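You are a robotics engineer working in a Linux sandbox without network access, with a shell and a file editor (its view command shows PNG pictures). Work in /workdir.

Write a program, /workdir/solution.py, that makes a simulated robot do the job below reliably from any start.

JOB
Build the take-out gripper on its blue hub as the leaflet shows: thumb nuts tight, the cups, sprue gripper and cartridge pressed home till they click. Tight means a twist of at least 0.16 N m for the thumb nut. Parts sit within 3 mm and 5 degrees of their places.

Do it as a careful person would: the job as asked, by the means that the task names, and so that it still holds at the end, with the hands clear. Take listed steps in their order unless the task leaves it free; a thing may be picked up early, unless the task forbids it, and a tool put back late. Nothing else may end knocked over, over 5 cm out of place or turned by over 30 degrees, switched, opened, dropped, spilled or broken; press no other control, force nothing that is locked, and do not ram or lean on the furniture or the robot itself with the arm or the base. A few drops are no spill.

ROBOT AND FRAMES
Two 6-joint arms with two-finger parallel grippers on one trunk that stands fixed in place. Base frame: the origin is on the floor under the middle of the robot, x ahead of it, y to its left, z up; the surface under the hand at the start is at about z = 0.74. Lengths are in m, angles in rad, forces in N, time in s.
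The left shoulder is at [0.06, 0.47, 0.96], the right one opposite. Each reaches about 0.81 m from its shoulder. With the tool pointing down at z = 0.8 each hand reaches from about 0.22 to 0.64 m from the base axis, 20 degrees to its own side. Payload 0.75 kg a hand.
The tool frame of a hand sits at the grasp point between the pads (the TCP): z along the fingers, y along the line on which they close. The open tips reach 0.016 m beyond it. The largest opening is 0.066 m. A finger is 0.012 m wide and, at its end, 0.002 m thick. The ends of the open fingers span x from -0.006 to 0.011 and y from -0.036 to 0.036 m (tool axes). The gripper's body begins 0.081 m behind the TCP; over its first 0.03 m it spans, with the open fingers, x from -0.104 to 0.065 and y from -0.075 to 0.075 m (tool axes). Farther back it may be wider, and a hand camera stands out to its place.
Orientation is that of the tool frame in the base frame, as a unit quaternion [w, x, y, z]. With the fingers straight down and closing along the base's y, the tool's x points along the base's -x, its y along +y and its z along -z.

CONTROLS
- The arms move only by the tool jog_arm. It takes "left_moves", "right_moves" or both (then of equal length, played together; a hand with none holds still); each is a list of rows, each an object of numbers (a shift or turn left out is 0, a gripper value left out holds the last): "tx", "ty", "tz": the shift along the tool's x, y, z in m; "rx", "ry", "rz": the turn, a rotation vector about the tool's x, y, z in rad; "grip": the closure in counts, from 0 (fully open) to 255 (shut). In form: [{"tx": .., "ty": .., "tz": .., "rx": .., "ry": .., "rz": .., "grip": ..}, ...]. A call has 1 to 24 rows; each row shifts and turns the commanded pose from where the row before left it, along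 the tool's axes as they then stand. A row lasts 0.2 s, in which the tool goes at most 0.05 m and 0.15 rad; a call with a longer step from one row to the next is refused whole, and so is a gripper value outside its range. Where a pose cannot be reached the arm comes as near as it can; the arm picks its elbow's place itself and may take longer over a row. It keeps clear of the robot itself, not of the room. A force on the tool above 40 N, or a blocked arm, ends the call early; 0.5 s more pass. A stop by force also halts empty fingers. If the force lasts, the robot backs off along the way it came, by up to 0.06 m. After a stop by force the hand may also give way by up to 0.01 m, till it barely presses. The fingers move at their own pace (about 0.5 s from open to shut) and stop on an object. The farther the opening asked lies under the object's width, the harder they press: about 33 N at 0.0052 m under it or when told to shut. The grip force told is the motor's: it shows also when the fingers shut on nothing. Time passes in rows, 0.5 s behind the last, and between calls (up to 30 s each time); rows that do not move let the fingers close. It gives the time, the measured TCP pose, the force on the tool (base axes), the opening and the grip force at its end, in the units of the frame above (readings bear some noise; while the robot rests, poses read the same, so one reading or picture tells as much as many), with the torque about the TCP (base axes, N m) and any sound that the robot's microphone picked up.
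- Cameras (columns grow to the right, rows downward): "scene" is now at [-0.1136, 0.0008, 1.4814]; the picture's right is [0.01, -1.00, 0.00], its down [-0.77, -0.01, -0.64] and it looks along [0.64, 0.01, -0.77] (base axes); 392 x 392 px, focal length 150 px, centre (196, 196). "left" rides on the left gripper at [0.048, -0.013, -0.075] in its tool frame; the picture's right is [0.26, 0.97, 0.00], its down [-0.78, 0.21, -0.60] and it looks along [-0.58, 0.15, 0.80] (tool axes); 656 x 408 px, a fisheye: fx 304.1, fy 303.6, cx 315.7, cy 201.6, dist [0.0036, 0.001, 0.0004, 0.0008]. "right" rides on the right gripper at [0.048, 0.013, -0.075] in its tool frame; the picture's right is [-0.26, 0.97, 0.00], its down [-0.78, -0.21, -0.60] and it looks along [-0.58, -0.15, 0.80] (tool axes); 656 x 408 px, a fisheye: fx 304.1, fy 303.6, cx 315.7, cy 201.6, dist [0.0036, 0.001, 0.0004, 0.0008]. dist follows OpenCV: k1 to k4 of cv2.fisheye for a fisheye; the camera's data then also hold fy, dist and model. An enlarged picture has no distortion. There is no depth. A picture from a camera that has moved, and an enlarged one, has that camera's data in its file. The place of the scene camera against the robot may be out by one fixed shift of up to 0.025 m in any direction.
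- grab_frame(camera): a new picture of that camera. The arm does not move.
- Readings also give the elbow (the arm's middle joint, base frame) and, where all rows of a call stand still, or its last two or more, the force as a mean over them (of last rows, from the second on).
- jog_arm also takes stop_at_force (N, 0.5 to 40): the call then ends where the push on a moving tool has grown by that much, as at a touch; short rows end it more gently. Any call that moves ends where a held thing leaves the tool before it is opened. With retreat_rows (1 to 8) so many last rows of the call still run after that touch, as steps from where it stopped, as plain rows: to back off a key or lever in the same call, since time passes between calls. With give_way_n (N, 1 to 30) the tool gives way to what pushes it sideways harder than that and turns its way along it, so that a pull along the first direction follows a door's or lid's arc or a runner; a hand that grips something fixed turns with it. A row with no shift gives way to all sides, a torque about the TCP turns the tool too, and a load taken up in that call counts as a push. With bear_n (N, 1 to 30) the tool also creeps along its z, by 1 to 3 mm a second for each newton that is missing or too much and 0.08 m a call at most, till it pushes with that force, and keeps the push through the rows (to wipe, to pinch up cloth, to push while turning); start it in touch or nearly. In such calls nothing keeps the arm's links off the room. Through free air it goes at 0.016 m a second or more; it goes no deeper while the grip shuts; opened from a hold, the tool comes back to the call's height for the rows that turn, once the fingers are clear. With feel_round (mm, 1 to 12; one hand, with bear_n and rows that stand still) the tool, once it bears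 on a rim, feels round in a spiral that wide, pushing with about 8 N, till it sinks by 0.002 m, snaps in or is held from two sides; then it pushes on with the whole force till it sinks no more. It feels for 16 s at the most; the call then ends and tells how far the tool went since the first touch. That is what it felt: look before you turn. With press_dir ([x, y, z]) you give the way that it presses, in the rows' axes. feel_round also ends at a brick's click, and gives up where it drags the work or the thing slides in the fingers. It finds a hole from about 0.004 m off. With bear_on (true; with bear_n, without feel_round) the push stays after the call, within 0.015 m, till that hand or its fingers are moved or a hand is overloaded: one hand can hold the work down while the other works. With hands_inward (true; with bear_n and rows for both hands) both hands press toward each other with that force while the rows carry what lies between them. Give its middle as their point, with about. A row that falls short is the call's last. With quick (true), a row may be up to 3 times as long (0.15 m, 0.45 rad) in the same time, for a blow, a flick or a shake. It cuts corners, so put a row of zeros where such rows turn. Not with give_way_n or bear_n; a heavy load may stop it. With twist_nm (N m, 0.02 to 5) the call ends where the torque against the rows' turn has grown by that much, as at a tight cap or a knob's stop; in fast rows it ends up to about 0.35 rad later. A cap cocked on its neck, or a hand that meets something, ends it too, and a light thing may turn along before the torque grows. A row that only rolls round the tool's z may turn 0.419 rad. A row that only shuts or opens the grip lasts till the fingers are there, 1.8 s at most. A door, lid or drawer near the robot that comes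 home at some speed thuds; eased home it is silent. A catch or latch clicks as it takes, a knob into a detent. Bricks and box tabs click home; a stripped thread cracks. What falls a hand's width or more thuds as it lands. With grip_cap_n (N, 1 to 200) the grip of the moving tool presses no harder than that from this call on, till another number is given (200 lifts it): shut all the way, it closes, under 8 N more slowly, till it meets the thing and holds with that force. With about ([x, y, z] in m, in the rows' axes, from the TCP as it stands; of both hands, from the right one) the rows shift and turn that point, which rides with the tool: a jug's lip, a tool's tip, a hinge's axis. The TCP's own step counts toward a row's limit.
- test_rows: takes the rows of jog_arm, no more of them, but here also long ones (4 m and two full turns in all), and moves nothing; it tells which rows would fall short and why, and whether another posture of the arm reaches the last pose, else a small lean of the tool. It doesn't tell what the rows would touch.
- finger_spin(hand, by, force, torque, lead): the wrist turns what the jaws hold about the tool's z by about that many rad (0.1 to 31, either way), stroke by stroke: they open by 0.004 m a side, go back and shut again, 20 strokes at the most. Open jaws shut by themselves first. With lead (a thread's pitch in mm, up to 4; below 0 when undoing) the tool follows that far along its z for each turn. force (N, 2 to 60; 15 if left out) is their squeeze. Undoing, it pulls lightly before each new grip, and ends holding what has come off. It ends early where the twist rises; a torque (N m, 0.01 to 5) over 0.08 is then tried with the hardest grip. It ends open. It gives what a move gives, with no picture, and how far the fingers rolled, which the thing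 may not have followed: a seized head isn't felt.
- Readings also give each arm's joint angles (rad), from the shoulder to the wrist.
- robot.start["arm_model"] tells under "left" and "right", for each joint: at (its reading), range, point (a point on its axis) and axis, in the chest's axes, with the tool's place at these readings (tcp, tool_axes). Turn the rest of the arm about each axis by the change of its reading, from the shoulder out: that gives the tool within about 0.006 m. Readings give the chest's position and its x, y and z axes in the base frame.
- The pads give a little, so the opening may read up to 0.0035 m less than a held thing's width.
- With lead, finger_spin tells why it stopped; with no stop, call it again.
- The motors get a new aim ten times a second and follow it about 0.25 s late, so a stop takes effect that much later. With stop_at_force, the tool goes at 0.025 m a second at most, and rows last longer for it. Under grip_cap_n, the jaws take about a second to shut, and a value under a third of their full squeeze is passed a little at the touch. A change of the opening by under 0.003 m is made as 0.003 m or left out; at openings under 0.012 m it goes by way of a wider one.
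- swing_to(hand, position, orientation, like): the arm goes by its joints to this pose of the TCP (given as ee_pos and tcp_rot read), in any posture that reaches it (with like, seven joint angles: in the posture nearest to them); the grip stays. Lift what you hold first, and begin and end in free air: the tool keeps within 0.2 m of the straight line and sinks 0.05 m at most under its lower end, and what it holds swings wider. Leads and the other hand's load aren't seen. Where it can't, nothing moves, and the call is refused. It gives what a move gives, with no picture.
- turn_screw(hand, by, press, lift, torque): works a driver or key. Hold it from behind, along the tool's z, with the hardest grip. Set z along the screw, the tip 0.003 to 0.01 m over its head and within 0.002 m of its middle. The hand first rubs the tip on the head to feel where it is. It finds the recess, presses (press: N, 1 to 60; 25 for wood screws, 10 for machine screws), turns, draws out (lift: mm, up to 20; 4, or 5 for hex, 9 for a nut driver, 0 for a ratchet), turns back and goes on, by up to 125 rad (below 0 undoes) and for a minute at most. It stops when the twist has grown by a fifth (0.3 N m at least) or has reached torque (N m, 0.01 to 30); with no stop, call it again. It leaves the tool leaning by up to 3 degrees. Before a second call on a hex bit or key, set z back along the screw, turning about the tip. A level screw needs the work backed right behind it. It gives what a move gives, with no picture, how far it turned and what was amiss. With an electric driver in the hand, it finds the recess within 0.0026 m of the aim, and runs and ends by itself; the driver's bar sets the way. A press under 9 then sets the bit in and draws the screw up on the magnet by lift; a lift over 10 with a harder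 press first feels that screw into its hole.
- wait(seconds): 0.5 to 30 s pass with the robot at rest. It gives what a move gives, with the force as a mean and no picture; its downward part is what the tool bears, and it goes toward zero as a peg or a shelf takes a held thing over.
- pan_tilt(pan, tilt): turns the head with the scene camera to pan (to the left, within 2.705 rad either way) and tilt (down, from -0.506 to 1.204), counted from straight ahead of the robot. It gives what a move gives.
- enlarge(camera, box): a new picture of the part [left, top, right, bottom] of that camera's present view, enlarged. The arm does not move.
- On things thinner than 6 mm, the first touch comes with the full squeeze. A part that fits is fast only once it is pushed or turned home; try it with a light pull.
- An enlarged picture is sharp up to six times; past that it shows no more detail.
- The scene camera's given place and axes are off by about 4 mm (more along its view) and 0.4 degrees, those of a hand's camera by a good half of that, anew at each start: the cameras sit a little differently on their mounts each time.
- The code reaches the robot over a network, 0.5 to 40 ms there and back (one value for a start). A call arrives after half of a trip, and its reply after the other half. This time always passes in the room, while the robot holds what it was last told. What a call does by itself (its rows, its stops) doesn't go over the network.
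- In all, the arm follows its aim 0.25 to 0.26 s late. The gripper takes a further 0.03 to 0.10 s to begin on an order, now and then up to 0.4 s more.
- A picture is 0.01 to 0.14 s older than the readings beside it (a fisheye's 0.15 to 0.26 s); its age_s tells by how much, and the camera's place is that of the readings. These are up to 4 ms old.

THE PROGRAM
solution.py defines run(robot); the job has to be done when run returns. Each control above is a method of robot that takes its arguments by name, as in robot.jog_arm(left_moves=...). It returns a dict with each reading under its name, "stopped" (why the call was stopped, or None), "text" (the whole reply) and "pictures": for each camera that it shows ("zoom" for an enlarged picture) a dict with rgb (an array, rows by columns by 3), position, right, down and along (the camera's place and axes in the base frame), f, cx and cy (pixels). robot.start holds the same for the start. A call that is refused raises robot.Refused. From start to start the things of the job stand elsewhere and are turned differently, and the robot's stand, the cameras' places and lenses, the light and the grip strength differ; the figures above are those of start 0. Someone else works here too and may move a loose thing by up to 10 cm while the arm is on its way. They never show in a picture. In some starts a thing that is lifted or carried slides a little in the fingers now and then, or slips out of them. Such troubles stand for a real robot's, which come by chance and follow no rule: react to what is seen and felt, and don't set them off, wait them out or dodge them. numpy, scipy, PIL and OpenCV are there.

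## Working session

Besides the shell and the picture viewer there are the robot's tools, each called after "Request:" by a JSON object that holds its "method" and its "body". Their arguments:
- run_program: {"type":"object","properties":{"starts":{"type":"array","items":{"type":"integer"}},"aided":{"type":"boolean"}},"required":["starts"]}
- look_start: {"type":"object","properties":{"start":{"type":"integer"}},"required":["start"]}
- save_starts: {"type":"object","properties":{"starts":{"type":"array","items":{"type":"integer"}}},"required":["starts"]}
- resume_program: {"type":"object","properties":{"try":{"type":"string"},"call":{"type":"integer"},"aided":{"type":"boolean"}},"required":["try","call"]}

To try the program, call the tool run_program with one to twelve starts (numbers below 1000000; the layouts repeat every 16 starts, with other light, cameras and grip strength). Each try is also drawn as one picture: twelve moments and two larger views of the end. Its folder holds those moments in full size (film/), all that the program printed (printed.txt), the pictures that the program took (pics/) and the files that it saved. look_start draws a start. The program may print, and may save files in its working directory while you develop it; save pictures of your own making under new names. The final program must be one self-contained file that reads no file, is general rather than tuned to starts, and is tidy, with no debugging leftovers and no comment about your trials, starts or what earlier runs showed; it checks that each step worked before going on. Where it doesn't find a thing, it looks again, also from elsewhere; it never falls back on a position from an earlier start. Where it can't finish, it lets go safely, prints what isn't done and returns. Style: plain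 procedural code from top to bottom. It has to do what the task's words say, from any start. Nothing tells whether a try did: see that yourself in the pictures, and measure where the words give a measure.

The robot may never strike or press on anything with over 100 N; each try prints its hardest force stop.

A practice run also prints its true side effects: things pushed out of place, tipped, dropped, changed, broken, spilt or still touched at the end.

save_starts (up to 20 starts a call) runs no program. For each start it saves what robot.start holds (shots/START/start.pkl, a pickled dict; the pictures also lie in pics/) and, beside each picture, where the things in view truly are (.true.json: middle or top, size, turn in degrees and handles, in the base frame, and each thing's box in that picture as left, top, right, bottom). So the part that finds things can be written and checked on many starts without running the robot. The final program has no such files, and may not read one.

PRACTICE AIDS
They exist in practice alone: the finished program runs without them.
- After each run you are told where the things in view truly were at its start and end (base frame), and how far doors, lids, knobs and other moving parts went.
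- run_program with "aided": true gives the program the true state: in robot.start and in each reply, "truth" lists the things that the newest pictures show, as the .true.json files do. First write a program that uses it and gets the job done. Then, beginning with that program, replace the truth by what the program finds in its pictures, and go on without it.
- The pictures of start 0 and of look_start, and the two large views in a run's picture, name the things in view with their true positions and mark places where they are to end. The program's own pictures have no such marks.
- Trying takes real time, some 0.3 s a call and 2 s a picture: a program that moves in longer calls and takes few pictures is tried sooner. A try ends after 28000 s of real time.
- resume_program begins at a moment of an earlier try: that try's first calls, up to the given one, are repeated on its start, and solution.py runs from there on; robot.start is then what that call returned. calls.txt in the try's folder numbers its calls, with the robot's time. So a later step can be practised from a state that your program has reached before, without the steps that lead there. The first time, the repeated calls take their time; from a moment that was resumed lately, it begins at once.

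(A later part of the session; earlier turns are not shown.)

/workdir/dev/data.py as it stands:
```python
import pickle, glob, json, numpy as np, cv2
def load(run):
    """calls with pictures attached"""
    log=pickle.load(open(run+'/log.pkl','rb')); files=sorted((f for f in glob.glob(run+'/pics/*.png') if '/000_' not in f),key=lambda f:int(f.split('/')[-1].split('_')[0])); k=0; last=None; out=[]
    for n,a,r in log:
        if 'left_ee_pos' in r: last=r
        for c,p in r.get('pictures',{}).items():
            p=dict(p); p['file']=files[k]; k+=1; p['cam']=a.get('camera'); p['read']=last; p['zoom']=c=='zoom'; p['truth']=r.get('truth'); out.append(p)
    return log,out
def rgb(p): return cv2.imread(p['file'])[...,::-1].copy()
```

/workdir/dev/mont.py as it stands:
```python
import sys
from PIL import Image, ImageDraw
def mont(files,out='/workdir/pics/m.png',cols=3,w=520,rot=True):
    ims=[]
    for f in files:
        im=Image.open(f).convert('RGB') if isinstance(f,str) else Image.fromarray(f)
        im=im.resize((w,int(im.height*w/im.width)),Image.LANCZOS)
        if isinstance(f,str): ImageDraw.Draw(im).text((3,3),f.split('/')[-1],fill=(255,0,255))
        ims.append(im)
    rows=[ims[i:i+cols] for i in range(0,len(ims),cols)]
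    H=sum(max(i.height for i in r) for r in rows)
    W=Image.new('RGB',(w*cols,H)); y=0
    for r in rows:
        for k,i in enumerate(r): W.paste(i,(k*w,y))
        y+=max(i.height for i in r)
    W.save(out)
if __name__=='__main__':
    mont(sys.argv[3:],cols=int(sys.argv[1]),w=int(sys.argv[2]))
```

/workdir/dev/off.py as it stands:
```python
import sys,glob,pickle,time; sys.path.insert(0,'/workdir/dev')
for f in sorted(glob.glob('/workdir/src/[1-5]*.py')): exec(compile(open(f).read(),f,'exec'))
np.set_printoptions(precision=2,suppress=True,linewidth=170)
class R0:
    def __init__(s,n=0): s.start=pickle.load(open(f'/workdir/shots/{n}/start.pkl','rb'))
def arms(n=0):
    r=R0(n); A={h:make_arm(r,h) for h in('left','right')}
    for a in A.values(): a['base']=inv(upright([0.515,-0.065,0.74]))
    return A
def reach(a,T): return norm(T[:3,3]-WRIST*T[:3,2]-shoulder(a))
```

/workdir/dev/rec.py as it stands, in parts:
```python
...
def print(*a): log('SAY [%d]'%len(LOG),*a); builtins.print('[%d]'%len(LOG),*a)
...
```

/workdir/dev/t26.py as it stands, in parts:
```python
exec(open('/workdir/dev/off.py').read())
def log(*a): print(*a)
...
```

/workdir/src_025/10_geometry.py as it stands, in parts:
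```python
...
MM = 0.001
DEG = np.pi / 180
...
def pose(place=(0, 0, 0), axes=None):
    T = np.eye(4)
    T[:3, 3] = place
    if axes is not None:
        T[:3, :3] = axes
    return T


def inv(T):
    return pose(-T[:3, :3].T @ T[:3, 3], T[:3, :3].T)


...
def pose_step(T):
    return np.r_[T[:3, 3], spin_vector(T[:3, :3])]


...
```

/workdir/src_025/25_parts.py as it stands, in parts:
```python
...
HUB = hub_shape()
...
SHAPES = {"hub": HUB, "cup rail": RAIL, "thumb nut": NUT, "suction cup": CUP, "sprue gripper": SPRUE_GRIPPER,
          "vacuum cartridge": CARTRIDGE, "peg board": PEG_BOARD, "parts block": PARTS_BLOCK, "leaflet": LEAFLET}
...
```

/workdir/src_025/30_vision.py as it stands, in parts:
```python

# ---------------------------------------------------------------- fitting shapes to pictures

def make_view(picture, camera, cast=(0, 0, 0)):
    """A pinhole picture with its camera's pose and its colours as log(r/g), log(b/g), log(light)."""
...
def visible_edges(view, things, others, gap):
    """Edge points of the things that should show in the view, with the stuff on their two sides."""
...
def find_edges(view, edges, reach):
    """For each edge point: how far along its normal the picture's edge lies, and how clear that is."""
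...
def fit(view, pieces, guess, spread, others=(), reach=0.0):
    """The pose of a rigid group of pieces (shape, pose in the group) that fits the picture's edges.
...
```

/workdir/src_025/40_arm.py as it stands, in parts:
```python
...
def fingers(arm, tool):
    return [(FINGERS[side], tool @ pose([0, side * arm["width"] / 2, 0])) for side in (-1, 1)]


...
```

View /workdir/pics/m.png

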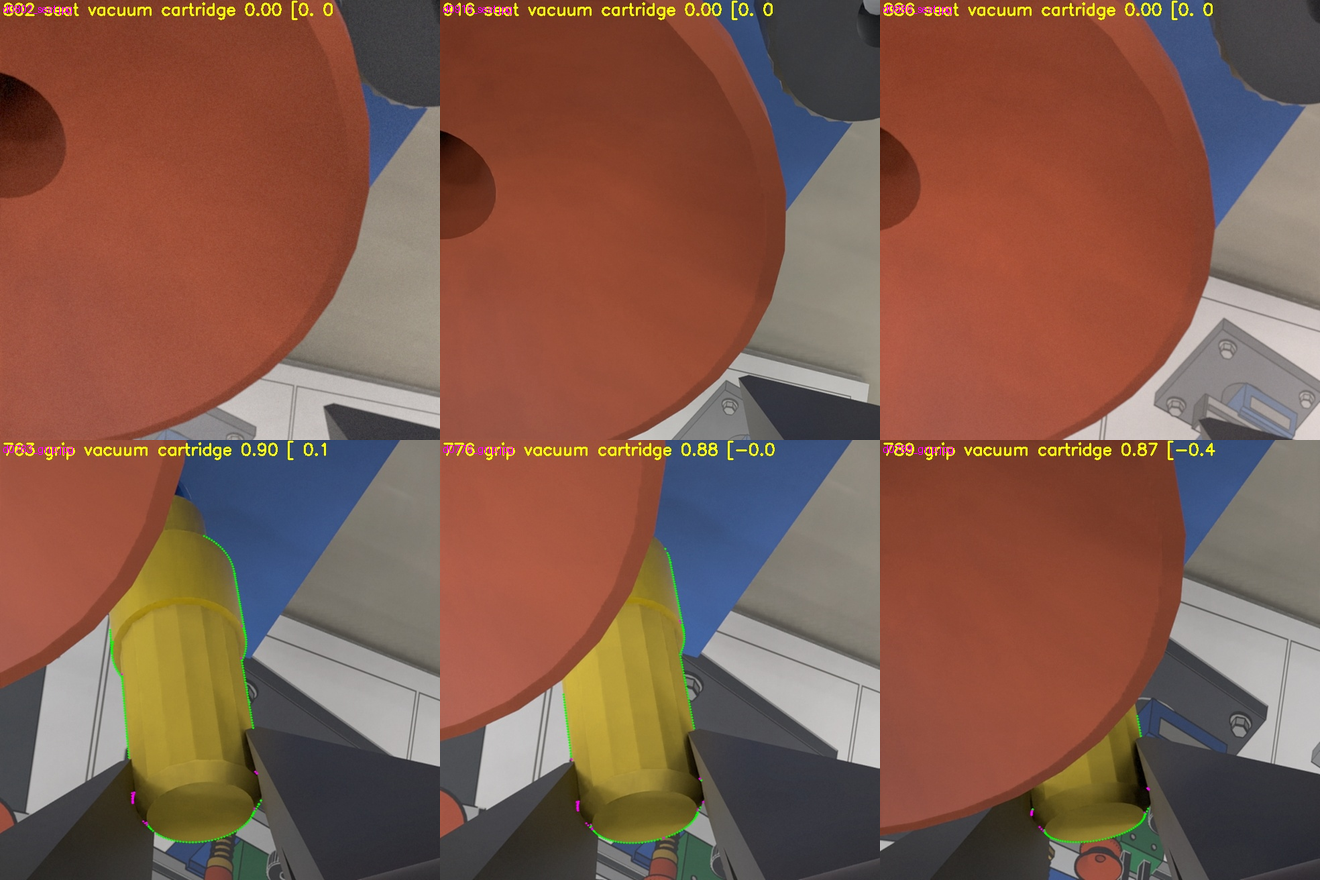

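```bash
cd /workdir && cat > dev/t30.py <<'E'
import re,glob,sys
import numpy as np
def nums(s): return [float(v) for v in re.findall(r'-?\d+\.\d*',s)]
for step in (8,9):
  print('STEP',step)
  for d in sorted(glob.glob('runs/02[56]_start*')):
    t=open(d+'/dbg.txt').read()
    if 'CHECKPOINT %d'%step not in t: continue
    t=t.split('CHECKPOINT %d'%step)[1].split('CHECKPOINT')[0].split('SAY')[0]
    tries=t.split('  tried')[1:]
    out=[]
    for k,x in enumerate(tries):
        L=x.split('\n'); v=nums(L[0]); last=[nums(l) for l in L if 'pushed' in l]
        ok='press' in x
        e=(last[-1][:3]+[last[-1][-1]]) if last else v[3:5]+[v[6],v[-1]]
        if k<3 or ok: out.append('%s(%.1f,%.1f z%.1f F%.0f>%.1f,%.1f z%.1f F%.0f)'%('OK' if ok else 'x',v[3],v[4],v[6],v[-1],*e))
    pr=[nums(l)[:3] for l in t.split('\n') if 'press 12' in l]
    seat=[l.split('[')[-1][:18] for l in t.split('\n') if ' seat ' in l]
    print(d[9:].ljust(8),len(tries),' '.join(out),'| in',pr[:1],seat[:1])
E
python3 dev/t30.py; python3 dev/mont.py 3 440 runs/025_start0/d0665* runs/025_start0/d0667* runs/025_start0/d0745* runs/026_start14/d0747* runs/026_start14/d0750* runs/026_start14/d0856*
```

```text
STEP 8
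start0   20 x(0.1,0.8 z11.2 F10>0.1,0.7 z11.1 F9) x(-0.6,-0.6 z11.0 F5>-0.1,-0.4 z11.0 F7) x(0.7,-2.1 z11.2 F7>1.9,-1.4 z11.0 F8) OK(1.9,-0.8 z7.5 F1>1.9,-0.8 z7.5 F1) | in [[2.7, -0.39, 6.84]] ['0.32 0.2  0.39 0. ']
start1   5 x(0.1,-0.5 z11.0 F2>-1.6,-2.5 z11.9 F1) x(0.4,-0.6 z10.1 F-1>0.3,-0.7 z9.8 F1) x(-2.8,-0.1 z11.8 F-1>-2.1,-0.1 z11.6 F5) OK(-0.7,-0.8 z12.8 F-2>-0.8,-0.9 z8.4 F-0) | in [[-0.94, -0.58, 0.95]] [' 0.75 -0.13  0.28 ']
start2   1 OK(-0.4,-0.5 z6.5 F-1>-0.4,-0.5 z6.5 F-1) | in [[-0.47, -0.69, 0.53]] ['0.43 0.38 0.09 0. ']
start3   6 x(-0.5,-2.1 z11.8 F0>0.0,-1.8 z11.4 F7) x(-0.0,-0.2 z10.6 F0>-0.2,-0.1 z9.0 F0) x(0.2,-0.1 z10.7 F1>-0.2,-0.2 z9.5 F1) OK(0.6,-0.6 z5.7 F-1>0.6,-0.6 z5.7 F-1) | in [[0.2, -1.14, 0.94]] [' 0.46 -0.11 -0.8  ']
start10  8 x(-0.6,0.2 z12.2 F0>-2.1,-1.4 z11.9 F1) x(0.2,-0.7 z11.1 F-1>-0.0,-0.7 z10.4 F-1) x(0.1,-0.2 z13.0 F0>-0.3,-0.9 z11.1 F2) OK(2.9,2.2 z11.9 F2>0.2,-0.3 z5.2 F1) | in [[0.21, -0.33, 0.87]] [' 0.4  -0.36  0.03 ']
start11  1 OK(0.3,-0.4 z8.4 F-0>0.3,-0.4 z8.4 F-0) | in [[0.4, 0.34, 0.81]] ['1.01 0.42 0.72 0. ']
start13  1 OK(-0.0,-0.6 z8.2 F2>-0.0,-0.6 z8.2 F2) | in [[0.15, -0.57, 0.42]] ['0.2  0.05 0.14 0. ']
start14  14 x(0.6,-0.5 z11.5 F1>0.2,-0.7 z11.4 F5) x(0.6,-0.5 z11.1 F9>0.5,-0.5 z11.1 F10) x(-0.3,0.4 z11.0 F10>-0.5,0.3 z10.9 F5) OK(1.6,-0.3 z9.4 F2>1.2,-0.6 z8.0 F1) | in [[1.15, -0.48, 4.41]] [' 0.38 -0.22  0.6  ']
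start15  4 x(-0.2,0.4 z11.8 F3>-0.0,0.1 z11.7 F4) x(0.6,-0.9 z11.9 F8>0.7,-0.8 z11.8 F8) x(-0.3,-0.3 z11.5 F10>-0.3,-0.2 z11.5 F5) OK(0.8,-0.2 z6.7 F0>0.8,-0.2 z6.7 F0) | in [[0.56, -1.04, 1.14]] [' 0.65  0.01  0.38 ']
start4   4 x(-0.5,-0.6 z11.4 F6>-0.4,-0.6 z11.4 F5) x(0.6,0.1 z11.2 F5>0.8,0.1 z11.1 F6) x(-0.4,0.8 z11.2 F7>-0.5,0.8 z11.1 F5) OK(0.1,-0.5 z5.9 F1>0.1,-0.5 z5.9 F1) | in [[0.18, -0.1, 0.78]] [' 1.2  -0.02  1.66 ']
start5   1 OK(-0.8,-1.2 z12.2 F-2>-0.8,-0.8 z5.8 F-1) | in [[0.18, -0.19, 1.06]] [' 0.87  0.38  1.09 ']
start8   1 OK(-0.3,-0.8 z5.6 F1>-0.3,-0.8 z5.6 F1) | in [[0.17, -0.54, 0.74]] [' 0.72  0.08 -0.04 ']
start9   10 x(0.4,-0.1 z11.2 F8>0.7,-0.0 z11.3 F4) x(0.0,-0.1 z11.1 F8>0.2,-0.3 z11.0 F8) x(-2.6,0.1 z11.2 F5>-1.5,0.4 z11.0 F8) OK(0.4,-0.9 z6.7 F1>0.4,-0.9 z6.7 F1) | in [[0.57, -0.14, 1.64]] [' 0.62  0.16 -0.65 ']
STEP 9
start0   4 x(1.3,3.0 z12.3 F8>-1.7,2.4 z12.1 F10) x(1.1,1.9 z12.0 F3>-1.0,0.6 z11.9 F5) x(1.1,0.3 z11.6 F8>0.3,0.1 z11.8 F6) OK(0.0,-1.3 z7.9 F1>0.0,-1.3 z7.9 F1) | in [[0.71, -0.99, 1.48]] [' 0.71  0.48  0.88 ']
start1   2 x(0.1,-0.2 z10.5 F2>-0.1,-0.6 z10.2 F4) OK(-0.3,-0.0 z10.4 F3>-2.6,0.3 z4.9 F2) | in [[-0.07, -1.02, 0.75]] [' 0.17 -0.81  1.39 ']
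start2   10 x(-0.2,1.8 z12.4 F6>-1.5,0.9 z12.2 F10) x(-0.5,0.2 z12.1 F5>0.3,0.4 z11.3 F5) x(0.7,0.1 z11.4 F3>0.5,0.8 z11.1 F4) OK(1.2,-1.1 z11.0 F3>1.4,-2.2 z4.8 F2) | in [[0.43, -1.61, 1.28]] [' 0.69  1.71 -0.02 ']
start3   2 x(1.1,-0.1 z10.8 F3>-0.5,-1.3 z10.3 F5) OK(0.8,-0.7 z10.0 F3>-1.8,-0.8 z5.9 F2) | in [[0.85, -0.8, 1.31]] [' 2.35 -1.45  0.14 ']
start10  18 x(-0.7,2.6 z11.6 F4>-2.4,1.2 z11.6 F6) x(-0.5,1.6 z11.6 F2>-1.1,0.8 z11.3 F6) x(0.2,1.8 z11.1 F5>-1.2,1.4 z11.0 F8) OK(0.6,-0.9 z8.9 F3>0.6,-0.9 z8.9 F3) | in [[2.45, 0.79, 8.52]] []
start11  24 x(0.7,2.2 z11.8 F4>0.9,0.8 z11.8 F5) x(0.5,0.8 z11.7 F8>-0.6,0.6 z11.7 F6) x(-0.2,0.4 z11.5 F6>0.2,0.2 z11.4 F10) | in [] []
start13  1 OK(0.1,-0.8 z6.5 F0>0.1,-0.8 z6.5 F0) | in [[0.54, -0.98, 1.17]] [' 0.76  0.46  0.77 ']
start14  24 x(-0.2,2.8 z11.8 F6>-2.3,1.2 z11.7 F6) x(0.4,2.8 z11.8 F8>-1.8,0.9 z11.8 F7) x(-0.3,0.4 z11.5 F6>-0.5,0.6 z11.3 F8) | in [] []
start15  1 OK(1.8,-0.6 z10.5 F3>-1.7,0.4 z5.2 F2) | in [[0.58, 0.05, 1.0]] [' 0.44 -0.68  0.71 ']
start4   1 OK(0.7,-0.5 z8.6 F1>0.7,-0.5 z8.6 F1) | in [[0.58, -0.49, 0.7]] [' 0.4 -1.2  0.1  0.']
start5   1 OK(1.0,-0.0 z9.1 F2>-1.9,0.9 z4.5 F1) | in [[0.81, -0.52, 1.32]] ['0. 0. 0. 0. 0. 0.]']
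start8   1 OK(0.7,-0.9 z8.7 F2>0.7,-0.9 z8.7 F2) | in [[1.13, -0.58, 0.92]] ['0. 0. 0. 0. 0. 0.]']
start9   2 x(1.1,-0.0 z9.9 F3>-0.5,-0.7 z10.0 F5) OK(-0.1,-0.2 z10.4 F3>-0.8,-0.5 z9.0 F4) | in [[0.41, -1.28, 0.46]] ['0. 0. 0. 0. 0. 0.]']
```

View /workdir/pics/m.png

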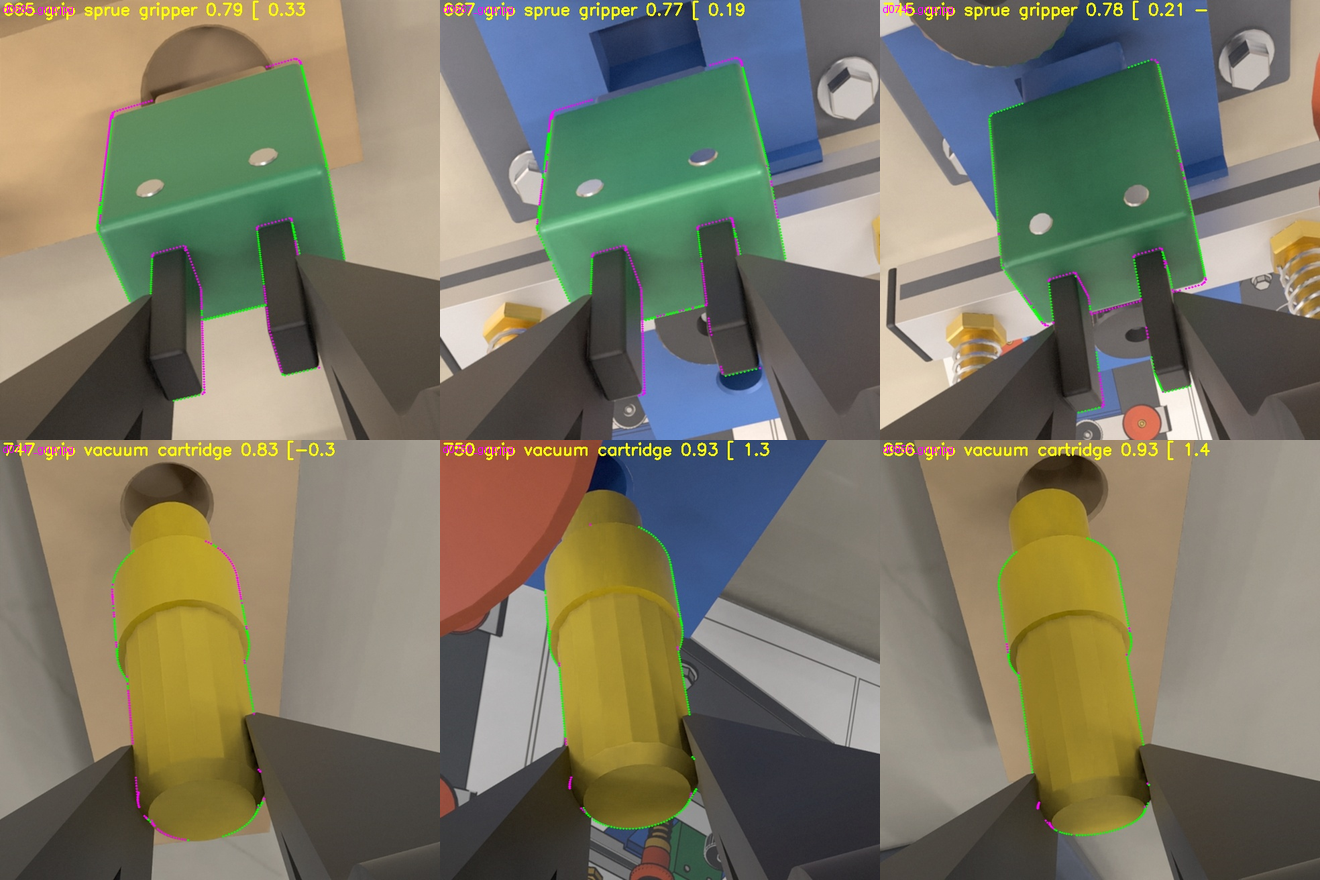

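```bash
cd /workdir && cat > dev/rp.py <<'E'
# offline replay of a run's pictures
exec(open('/workdir/dev/off.py').read())
from PIL import Image
import re,os
def log(*a): pass
def mmdeg(T): return np.round(pose_step(T)*[1000,1000,1000,57.3,57.3,57.3],2)
_L={}
def LOG(run):
    if run not in _L: _L[run]=pickle.load(open(f'/workdir/runs/{run}/log.pkl','rb'))
    return _L[run]
def zoom(run,call):
    z=dict(LOG(run)[call-1][2]['pictures']['zoom']); z['rgb']=np.array(Image.open(f'/workdir/runs/{run}/pics/{call:03d}_zoom.png').convert('RGB')); return z
def view_of(run,call):
    z=zoom(run,call); v=make_view(z,z['T'],z['cast']); v.update(tool=z['T']@inv(z['mount']),width=z['width'],held=z['held'],mount=z['mount']); return v
def ck(run,k):
    head,A,things=pickle.load(open(f'/workdir/runs/{run}/ck_{k}.pkl','rb'))
    for t in things: t['shape']=SHAPES[t['name']]
    return head,A,things
def lines(run,pat,step=None):
    t=open(f'/workdir/runs/{run}/dbg.txt').read()
    if step is not None:
        if 'CHECKPOINT %d '%step not in t: return []
        t=t.split('CHECKPOINT %d '%step)[1].split('CHECKPOINT')[0]
    return [(int(m.group(1)),l) for l in t.split('\n') for m in [re.match(r'\s*\[(\d+)\] '+pat,l)] if m]
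def draw(view,things,others=(),text=''):
    im=(255*(view['rgb']/255)**0.7).astype(np.uint8).copy()
    e=visible_edges(view,list(things),list(others),4)
    if len(e['pixels']):
        o,c=find_edges(view,e,3)
        for p,a,b in zip(e['pixels'],o,c):
            cv2.circle(im,tuple(int(v) for v in np.round(p*8)),8,(0,255,0) if abs(a)<1.5 and b>0.15 else (255,0,255),-1,cv2.LINE_AA,3)
    cv2.putText(im,text[:40],(4,22),0,0.7,(255,255,0),2)
    return im
from mont import mont
RUNS=[os.path.basename(d) for d in sorted(glob.glob('/workdir/runs/02[56]_start*'))]
E
cat > dev/t31.py <<'E'
exec(open('/workdir/dev/rp.py').read())
ims=[]
for step,name in ((8,'sprue'),(9,'vacuum')):
  for run in RUNS:
    G=lines(run,'grip '+name,step)
    if len(G)<2: continue
    head,A,things=ck(run,step)
    for call,l in G[1:3]:
        v=view_of(run,call); arm=dict(A['right'],width=v['width'])
        others=[(t['shape'],t['pose']) for t in things[1:] if t['fitted']]+fingers(arm,v['tool'])+[(SHAPES[v['held'][0]],v['held'][1])]
        c=pose([0.0 if step==8 else 0.0909,0,0.066])
        T,share,cov=fit(v,[(HUB,inv(c))],c,[1*MM,1*MM,0.3*MM,0.05*DEG,0.05*DEG,0.05*DEG],others)
        L=LOG(run); js=[r['right_joint angles'][0] for n,k,r in L[call-5:call] if 'right_joint angles' in r]
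        print(run,call,'%.2f'%share,mmdeg(inv(c)@T)[:3],np.sqrt(np.diag(cov))[:3]*1000,'j1',js[-3:])
        if run in('025_start0','026_start9','026_start14') and call==G[1][0]: ims.append(draw(v,[(HUB,T@inv(c))],others,run))
mont(ims,cols=3,w=440)
E
python3 dev/t31.py
```

```text
025_start0 667 0.00 [ 0.    0.15 -0.  ] [1.   0.73 0.3 ] j1 [0.894, 0.895, 0.792]Traceback (most recent call last):
  File "/workdir/dev/t31.py", line 9, in <module>
    v=view_of(run,call); arm=dict(A['right'],width=v['width'])
  File "<string>", line 14, in view_of
  File "<string>", line 12, in zoom
    fp = builtins.open(filename, "rb")
FileNotFoundError: [Errno 2] No such file or directory: '/workdir/runs/025_start0/pics/680_zoom.png'
```

View /workdir/pics/m.png

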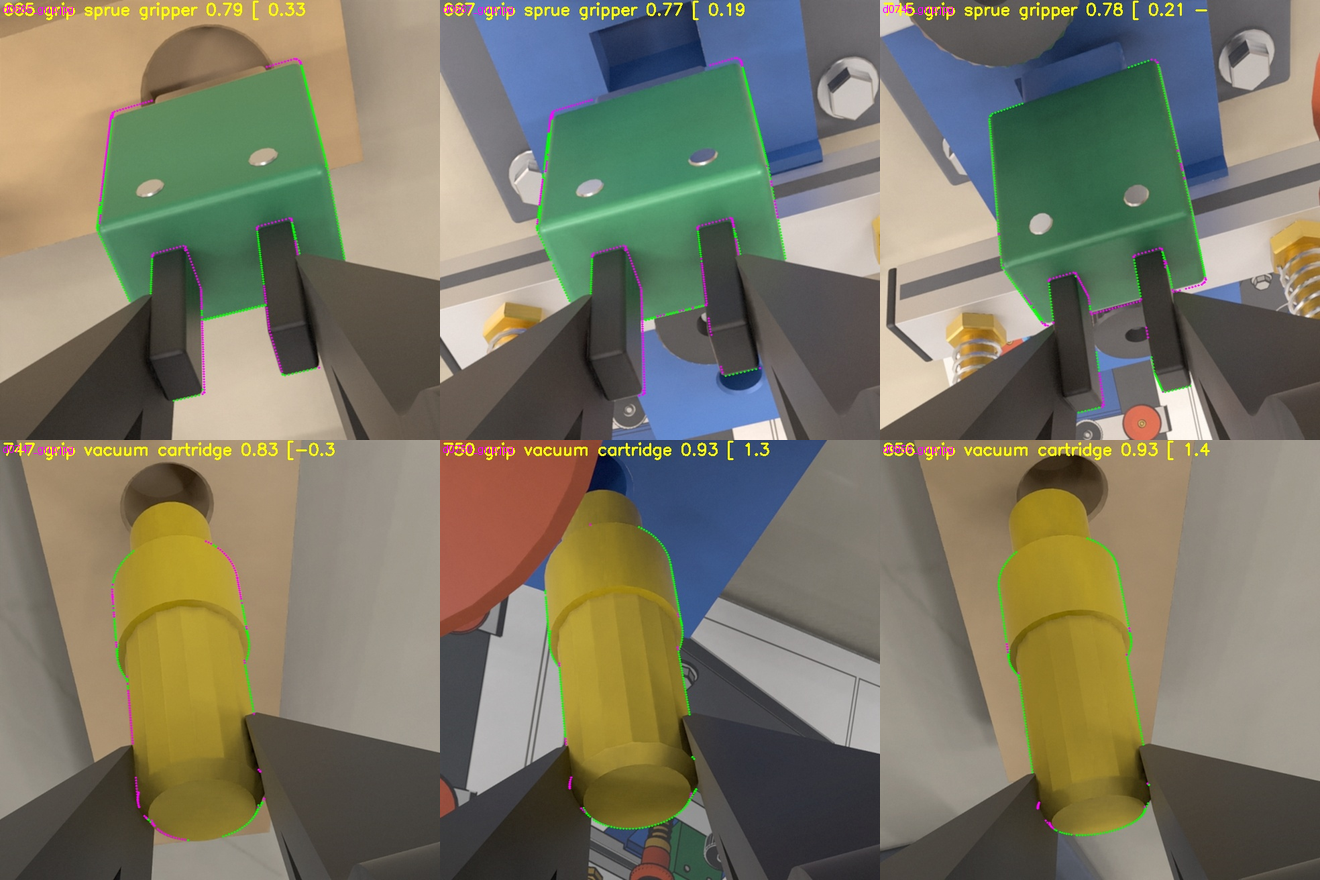

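```bash
cd /workdir && ls runs/025_start0/pics | grep png | wc -l; ls runs/025_start0/pics | grep png | tail -42 | tr '\n' ' '; sed -i "s#^def lines(run,pat,step=None):#def has(run,call): return os.path.exists(f'/workdir/runs/{run}/pics/{call:03d}_zoom.png')\ndef lines(run,pat,step=None):#" dev/rp.py; sed -i 's/        v=view_of(run,call); arm/        if not has(run,call): continue\n        v=view_of(run,call); arm/' dev/t31.py; python3 dev/t31.py
```

```text
204
663_zoom.png 664_zoom.png 665_zoom.png 666_zoom.png 667_zoom.png 668_zoom.png 672_zoom.png 674_zoom.png 679_zoom.png 681_zoom.png 692_zoom.png 695_scene.png 696_zoom.png 697_zoom.png 698_zoom.png 699_zoom.png 700_zoom.png 701_zoom.png 705_zoom.png 707_zoom.png 714_zoom.png 716_zoom.png 729_zoom.png 743_zoom.png 756_zoom.png 769_zoom.png 782_zoom.png 796_zoom.png 824_zoom.png 827_scene.png 828_zoom.png 829_zoom.png 830_zoom.png 831_zoom.png 832_zoom.png 833_zoom.png 837_zoom.png 839_zoom.png 848_zoom.png 851_zoom.png 864_zoom.png 875_zoom.png 025_start0 667 0.00 [ 0.    0.15 -0.  ] [1.   0.73 0.3 ] j1 [0.894, 0.895, 0.792]
025_start2 674 0.02 [-0.08  0.04 -0.  ] [0.18 0.09 0.29] j1 [0.737, 0.737, 0.773]
025_start3 706 0.00 [0. 0. 0.] [1.  1.  0.3] j1 [0.749, 0.749, 0.757]
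026_start10 727 0.02 [2.05 0.   0.07] [0.14 1.   0.3 ] j1 [0.806, 0.784, 0.784]
026_start11 720 0.01 [-0.    2.46 -0.06] [1.   0.12 0.3 ] j1 [0.801, 0.756, 0.754]
026_start13 706 0.02 [ 0.99 -0.25  0.03] [0.13 0.14 0.3 ] j1 [0.723, 0.723, 0.777]
026_start14 646 0.00 [0. 0. 0.] [1.  1.  0.3] j1 [0.719, 0.719, 0.808]
026_start15 720 0.03 [ 0.   -0.23 -0.  ] [1.   0.11 0.3 ] j1 [0.62, 0.62, 0.778]
026_start5 751 0.05 [ 0.    1.02 -0.02] [1.   0.11 0.3 ] j1 [0.744, 0.763, 0.761]
026_start8 867 0.00 [0. 0. 0.] [1.  1.  0.3] j1 [0.785, 0.785, 0.759]
026_start9 785 0.02 [-0.   -2.36  0.08] [1.   0.17 0.3 ] j1 [0.824, 0.824, 0.77]
025_start2 707 0.00 [0. 0. 0.] [1.  1.  0.3] j1 [0.251, 0.625, 0.634]
026_start11 755 0.00 [0. 0. 0.] [1.  1.  0.3] j1 [0.848, 0.632, 0.607]
026_start13 740 0.11 [-1.78  0.46 -0.07] [0.51 0.27 0.3 ] j1 [0.288, 0.609, 0.627]
026_start5 790 0.00 [0. 0. 0.] [1.  1.  0.3] j1 [0.843, 0.623, 0.614]
026_start8 905 0.00 [0. 0. 0.] [1.  1.  0.3] j1 [0.85, 0.614, 0.609]
```

```bash
cd /workdir && python3 - <<'E'
s=open('dev/rp.py').read()
s=s.replace("""def zoom(run,call):
    z=dict(LOG(run)[call-1][2]['pictures']['zoom']); z['rgb']=np.array(Image.open(f'/workdir/runs/{run}/pics/{call:03d}_zoom.png').convert('RGB')); return z""","""_Z={}
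def zfile(run,call):
    if run not in _Z:
        fs=sorted(glob.glob(f'/workdir/runs/{run}/pics/*_zoom.png'),key=lambda f:int(os.path.basename(f).split('_')[0]))
        _Z[run]=dict(zip([i+1 for i,e in enumerate(LOG(run)) if e[0]=='enlarge'],fs))
    return _Z[run].get(call)
def zoom(run,call):
    z=dict(LOG(run)[call-1][2]['pictures']['zoom']); z['rgb']=np.array(Image.open(zfile(run,call)).convert('RGB')); return z""")
s=s.replace("return os.path.exists(f'/workdir/runs/{run}/pics/{call:03d}_zoom.png')","return zfile(run,call) is not None")
open('dev/rp.py','w').write(s)
E
python3 dev/t31.py
```

```text
025_start0 667 0.97 [-0.33 -0.15 -0.15] [0.04 0.02 0.08] j1 [0.894, 0.895, 0.792]
025_start0 680 0.84 [-0.79 -0.03  0.41] [0.08 0.02 0.07] j1 [0.789, 0.789, 0.791]
025_start1 736 0.99 [-0.   -0.08 -0.  ] [0.04 0.02 0.07] j1 [0.82, 0.761, 0.761]
025_start1 749 1.00 [-0.02  0.02  0.15] [0.04 0.02 0.07] j1 [0.754, 0.754, 0.754]
025_start2 674 0.96 [-0.97 -0.77 -1.12] [0.04 0.02 0.07] j1 [0.737, 0.737, 0.773]
025_start3 706 1.00 [-0.1  -0.09  0.28] [0.04 0.02 0.07] j1 [0.749, 0.749, 0.757]
025_start3 719 0.99 [-0.11  0.02  0.22] [0.04 0.02 0.06] j1 [0.756, 0.756, 0.756]
026_start10 727 1.00 [ 0.06 -0.22  0.4 ] [0.04 0.02 0.07] j1 [0.806, 0.784, 0.784]
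026_start10 740 0.99 [-0.08 -0.12  0.6 ] [0.04 0.02 0.07] j1 [0.773, 0.773, 0.773]
026_start11 720 0.99 [ 0.11 -0.11  0.09] [0.04 0.02 0.07] j1 [0.801, 0.756, 0.754]
026_start13 706 1.00 [-0.14 -0.25  0.18] [0.04 0.02 0.07] j1 [0.723, 0.723, 0.777]
026_start14 646 0.98 [-0.4  -0.24  0.11] [0.04 0.02 0.08] j1 [0.719, 0.719, 0.808]
026_start14 659 0.85 [-0.27 -0.26  0.54] [0.07 0.02 0.07] j1 [0.81, 0.81, 0.808]
026_start15 720 0.97 [ 0.31 -0.09  0.57] [0.04 0.02 0.07] j1 [0.62, 0.62, 0.778]
026_start15 733 0.47 [1.18 2.32 1.63] [0.29 0.03 0.14] j1 [0.768, 0.768, 0.768]
026_start4 724 0.99 [ 0.3  -0.3   0.33] [0.04 0.02 0.07] j1 [0.852, 0.85, 0.773]
026_start4 737 0.95 [ 0.3  -0.33  0.69] [0.04 0.02 0.07] j1 [0.775, 0.775, 0.773]
026_start5 751 1.00 [0.01 0.02 0.42] [0.04 0.02 0.07] j1 [0.744, 0.763, 0.761]
026_start8 867 0.99 [-0.16 -0.54 -1.39] [0.04 0.02 0.07] j1 [0.785, 0.785, 0.759]
026_start9 785 1.00 [-0.05 -0.1   0.29] [0.05 0.02 0.07] j1 [0.824, 0.824, 0.77]
026_start9 798 0.86 [-0.1   0.12  0.08] [0.1  0.02 0.06] j1 [0.766, 0.766, 0.764]
025_start0 800 0.95 [ 0.07 -0.42  0.63] [0.14 0.1  0.17] j1 [0.483, 0.644, 0.646]
025_start0 813 1.00 [1.43 0.88 0.15] [0.24 0.19 0.29] j1 [0.641, 0.641, 0.641]
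025_start1 791 0.95 [ 0.03 -0.69  0.36] [0.13 0.08 0.15] j1 [0.841, 0.625, 0.616]
025_start2 707 1.00 [0.57 0.2  0.06] [0.27 0.2  0.28] j1 [0.251, 0.625, 0.634]
025_start2 720 0.93 [-0.    0.77  0.05] [1.   0.22 0.29] j1 [0.63, 0.628, 0.628]
025_start3 763 1.00 [0.   0.02 0.  ] [1.   0.22 0.29] j1 [0.78, 0.606, 0.606]
026_start10 797 0.83 [-0.01 -0.38 -0.04] [0.13 0.1  0.17] j1 [0.375, 0.634, 0.635]
026_start10 810 0.82 [1.2  0.72 0.1 ] [0.2  0.18 0.29] j1 [0.634, 0.634, 0.634]
026_start11 755 1.00 [ 0.16 -0.11  0.  ] [0.23 0.18 0.29] j1 [0.848, 0.632, 0.607]
026_start11 768 1.00 [1.19 0.94 0.14] [0.24 0.19 0.29] j1 [0.607, 0.607, 0.607]
026_start13 740 0.85 [-0.15 -0.24  0.5 ] [0.1  0.08 0.15] j1 [0.288, 0.609, 0.627]
026_start14 750 0.93 [-0.36 -0.66 -0.02] [0.14 0.11 0.18] j1 [0.309, 0.651, 0.665]
026_start14 763 0.98 [ 0.08 -0.09  0.  ] [0.24 0.18 0.29] j1 [0.66, 0.66, 0.66]
026_start15 767 0.85 [0.19 0.44 0.04] [0.25 0.18 0.29] j1 [0.668, 0.628, 0.628]
026_start4 770 1.00 [-0.6  -0.77 -0.09] [0.24 0.19 0.29] j1 [0.916, 0.637, 0.627]
026_start5 790 0.91 [-0.    0.12  0.01] [1.   0.21 0.29] j1 [0.843, 0.623, 0.614]
026_start8 905 1.00 [ 0.   -0.81 -0.05] [1.   0.21 0.29] j1 [0.85, 0.614, 0.609]
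026_start9 871 0.79 [-0.   -0.06 -0.  ] [1.   0.22 0.29] j1 [0.949, 0.618, 0.609]
```

View /workdir/pics/m.png

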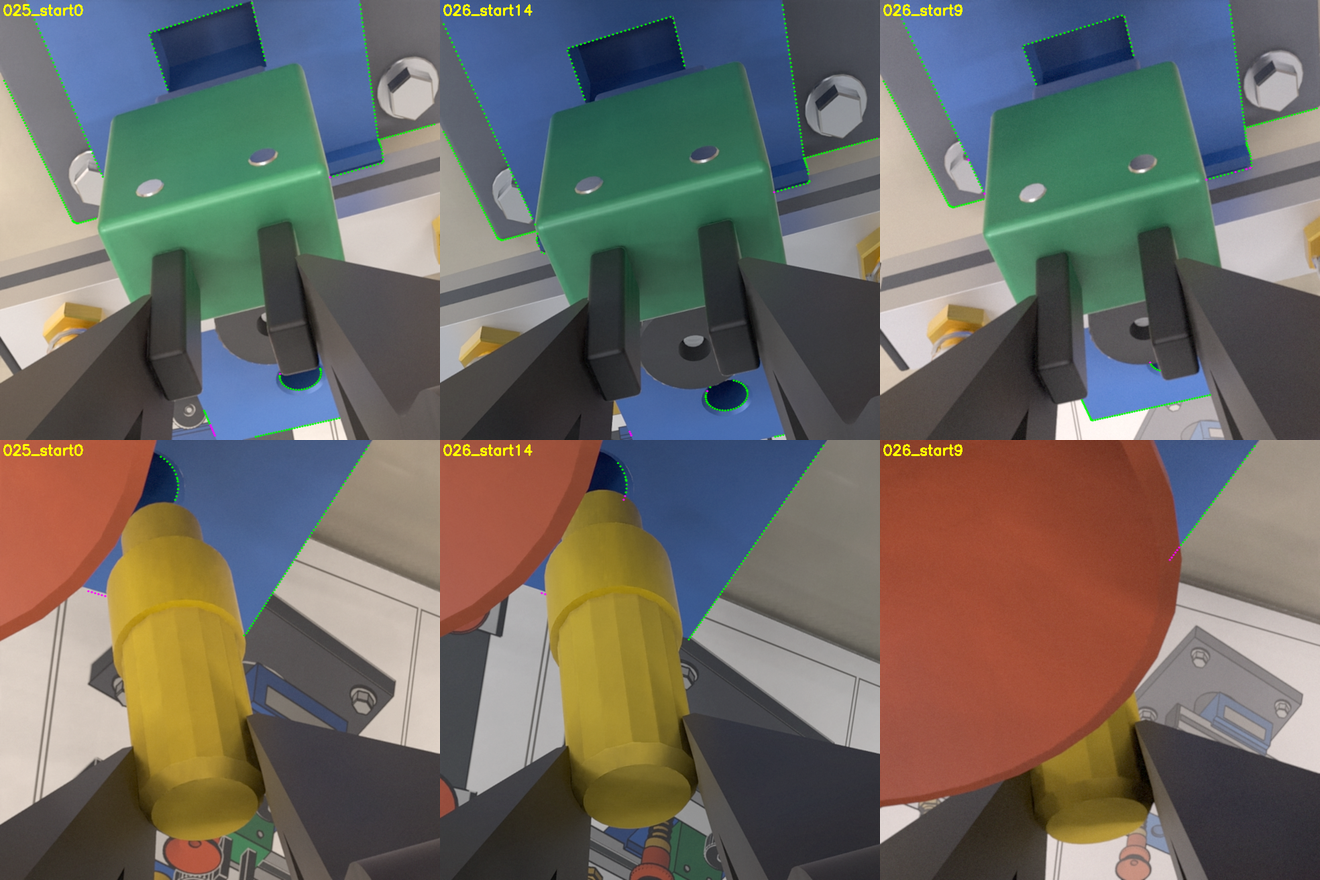

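```bash
cd /workdir && grep -l "def shape_ba" dev/*.py; sed -n '/def shape_ba/,/^def /p' dev/env.py | head -50; cat > dev/t32.py <<'E'
exec(open('/workdir/dev/rp.py').read())
ims=[]
for run,call in (('025_start0',745),('025_start0',665),('026_start14',747),('026_start14',856)):
    z=zoom(run,call); im=(255*(z['rgb']/255)**0.6).astype(np.uint8)
    ims.append(im[0:400,100:560])
mont(ims,cols=2,w=660)
E
python3 dev/t32.py
```

```text
dev/env.py
def shape_ba(items,maker,g,free,iters=4,win=(6,4,3,3,2,2,2,2),gsig=2.0):
    """items: dict(view,T,spread,others,guess,group); maker(g,item)->pieces"""
    g=dict(g)
    for it in range(iters):
        n=len(free); H=np.eye(n)/gsig**2; b=np.zeros(n); rs=[]; cache={}
        def pieces(gg,item,key):
            k=(key,item.get('kind'))
            if k not in cache: cache[k]=maker(gg,item)
            return cache[k]
        groups={}
        for item in items:
            v=item['view']; T=item['T']; pc=pieces(g,item,None); eye=v['T'][:3,3]; gap=4
            e=visible_edges(v,[(s,T@P) for s,P in pc],item.get('others',[]),gap)
            if len(e['pixels'])<12: continue
            o,c=find_edges(v,e,win[it]); J=edge_jacobian(v,e,T); G=np.zeros((len(o),n))
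            for k,name in enumerate(free):
                g2=dict(g); g2[name]+=0.003; pts=[]
                for s,P in pieces(g2,item,name):
                    le=apply(inv(T@P),eye); pts.append(apply(T@P,outline(s,le,gap*norm(le)/v['f'])[0]))
                pts=np.concatenate(pts); d,i=cKDTree(pts).query(e['points']); ok=d<0.02*MM
                G[:,k]=ok*np.sum((project(v,pts[i])-e['pixels'])*e['normals'],1)/0.003
            w=np.clip(3*c-0.3,0,1)/(1+(o/max(win[it]/2,1))**2)**2; rs.append(np.abs(o[c>0.15]))
            groups.setdefault(item.get('group',id(item)),[]).append((item,J,G,o,w))
        back=[]
        for grp in groups.values():
            item=grp[0][0]; pr=np.diag(1/np.asarray(item['spread'])**2)*item.get('pw',10); J,G,o,w=(np.concatenate([x[k] for x in grp]) for k in(1,2,3,4))
            A=J.T@(w[:,None]*J)+pr; B=J.T@(w[:,None]*G); a=J.T@(w*o)-pr@pose_step(inv(item['guess'])@item['T'])
            H+=G.T@(w[:,None]*G)-B.T@np.linalg.solve(A,B); b+=G.T@(w*o)-B.T@np.linalg.solve(A,a); back.append((grp,A,B,a))
        d=np.linalg.solve(H,b)*1.3
        for grp,A,B,a in back:
            st=step_pose(np.linalg.solve(A,a-B@d))
            for x in grp: x[0]['T']=x[0]['T']@st
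        for k,name in enumerate(free): g[name]+=d[k]
        print(it,'med %.3f'%np.median(np.concatenate(rs)),{k:round(float(g[k]),2) for k in free},flush=True)
    return g
```

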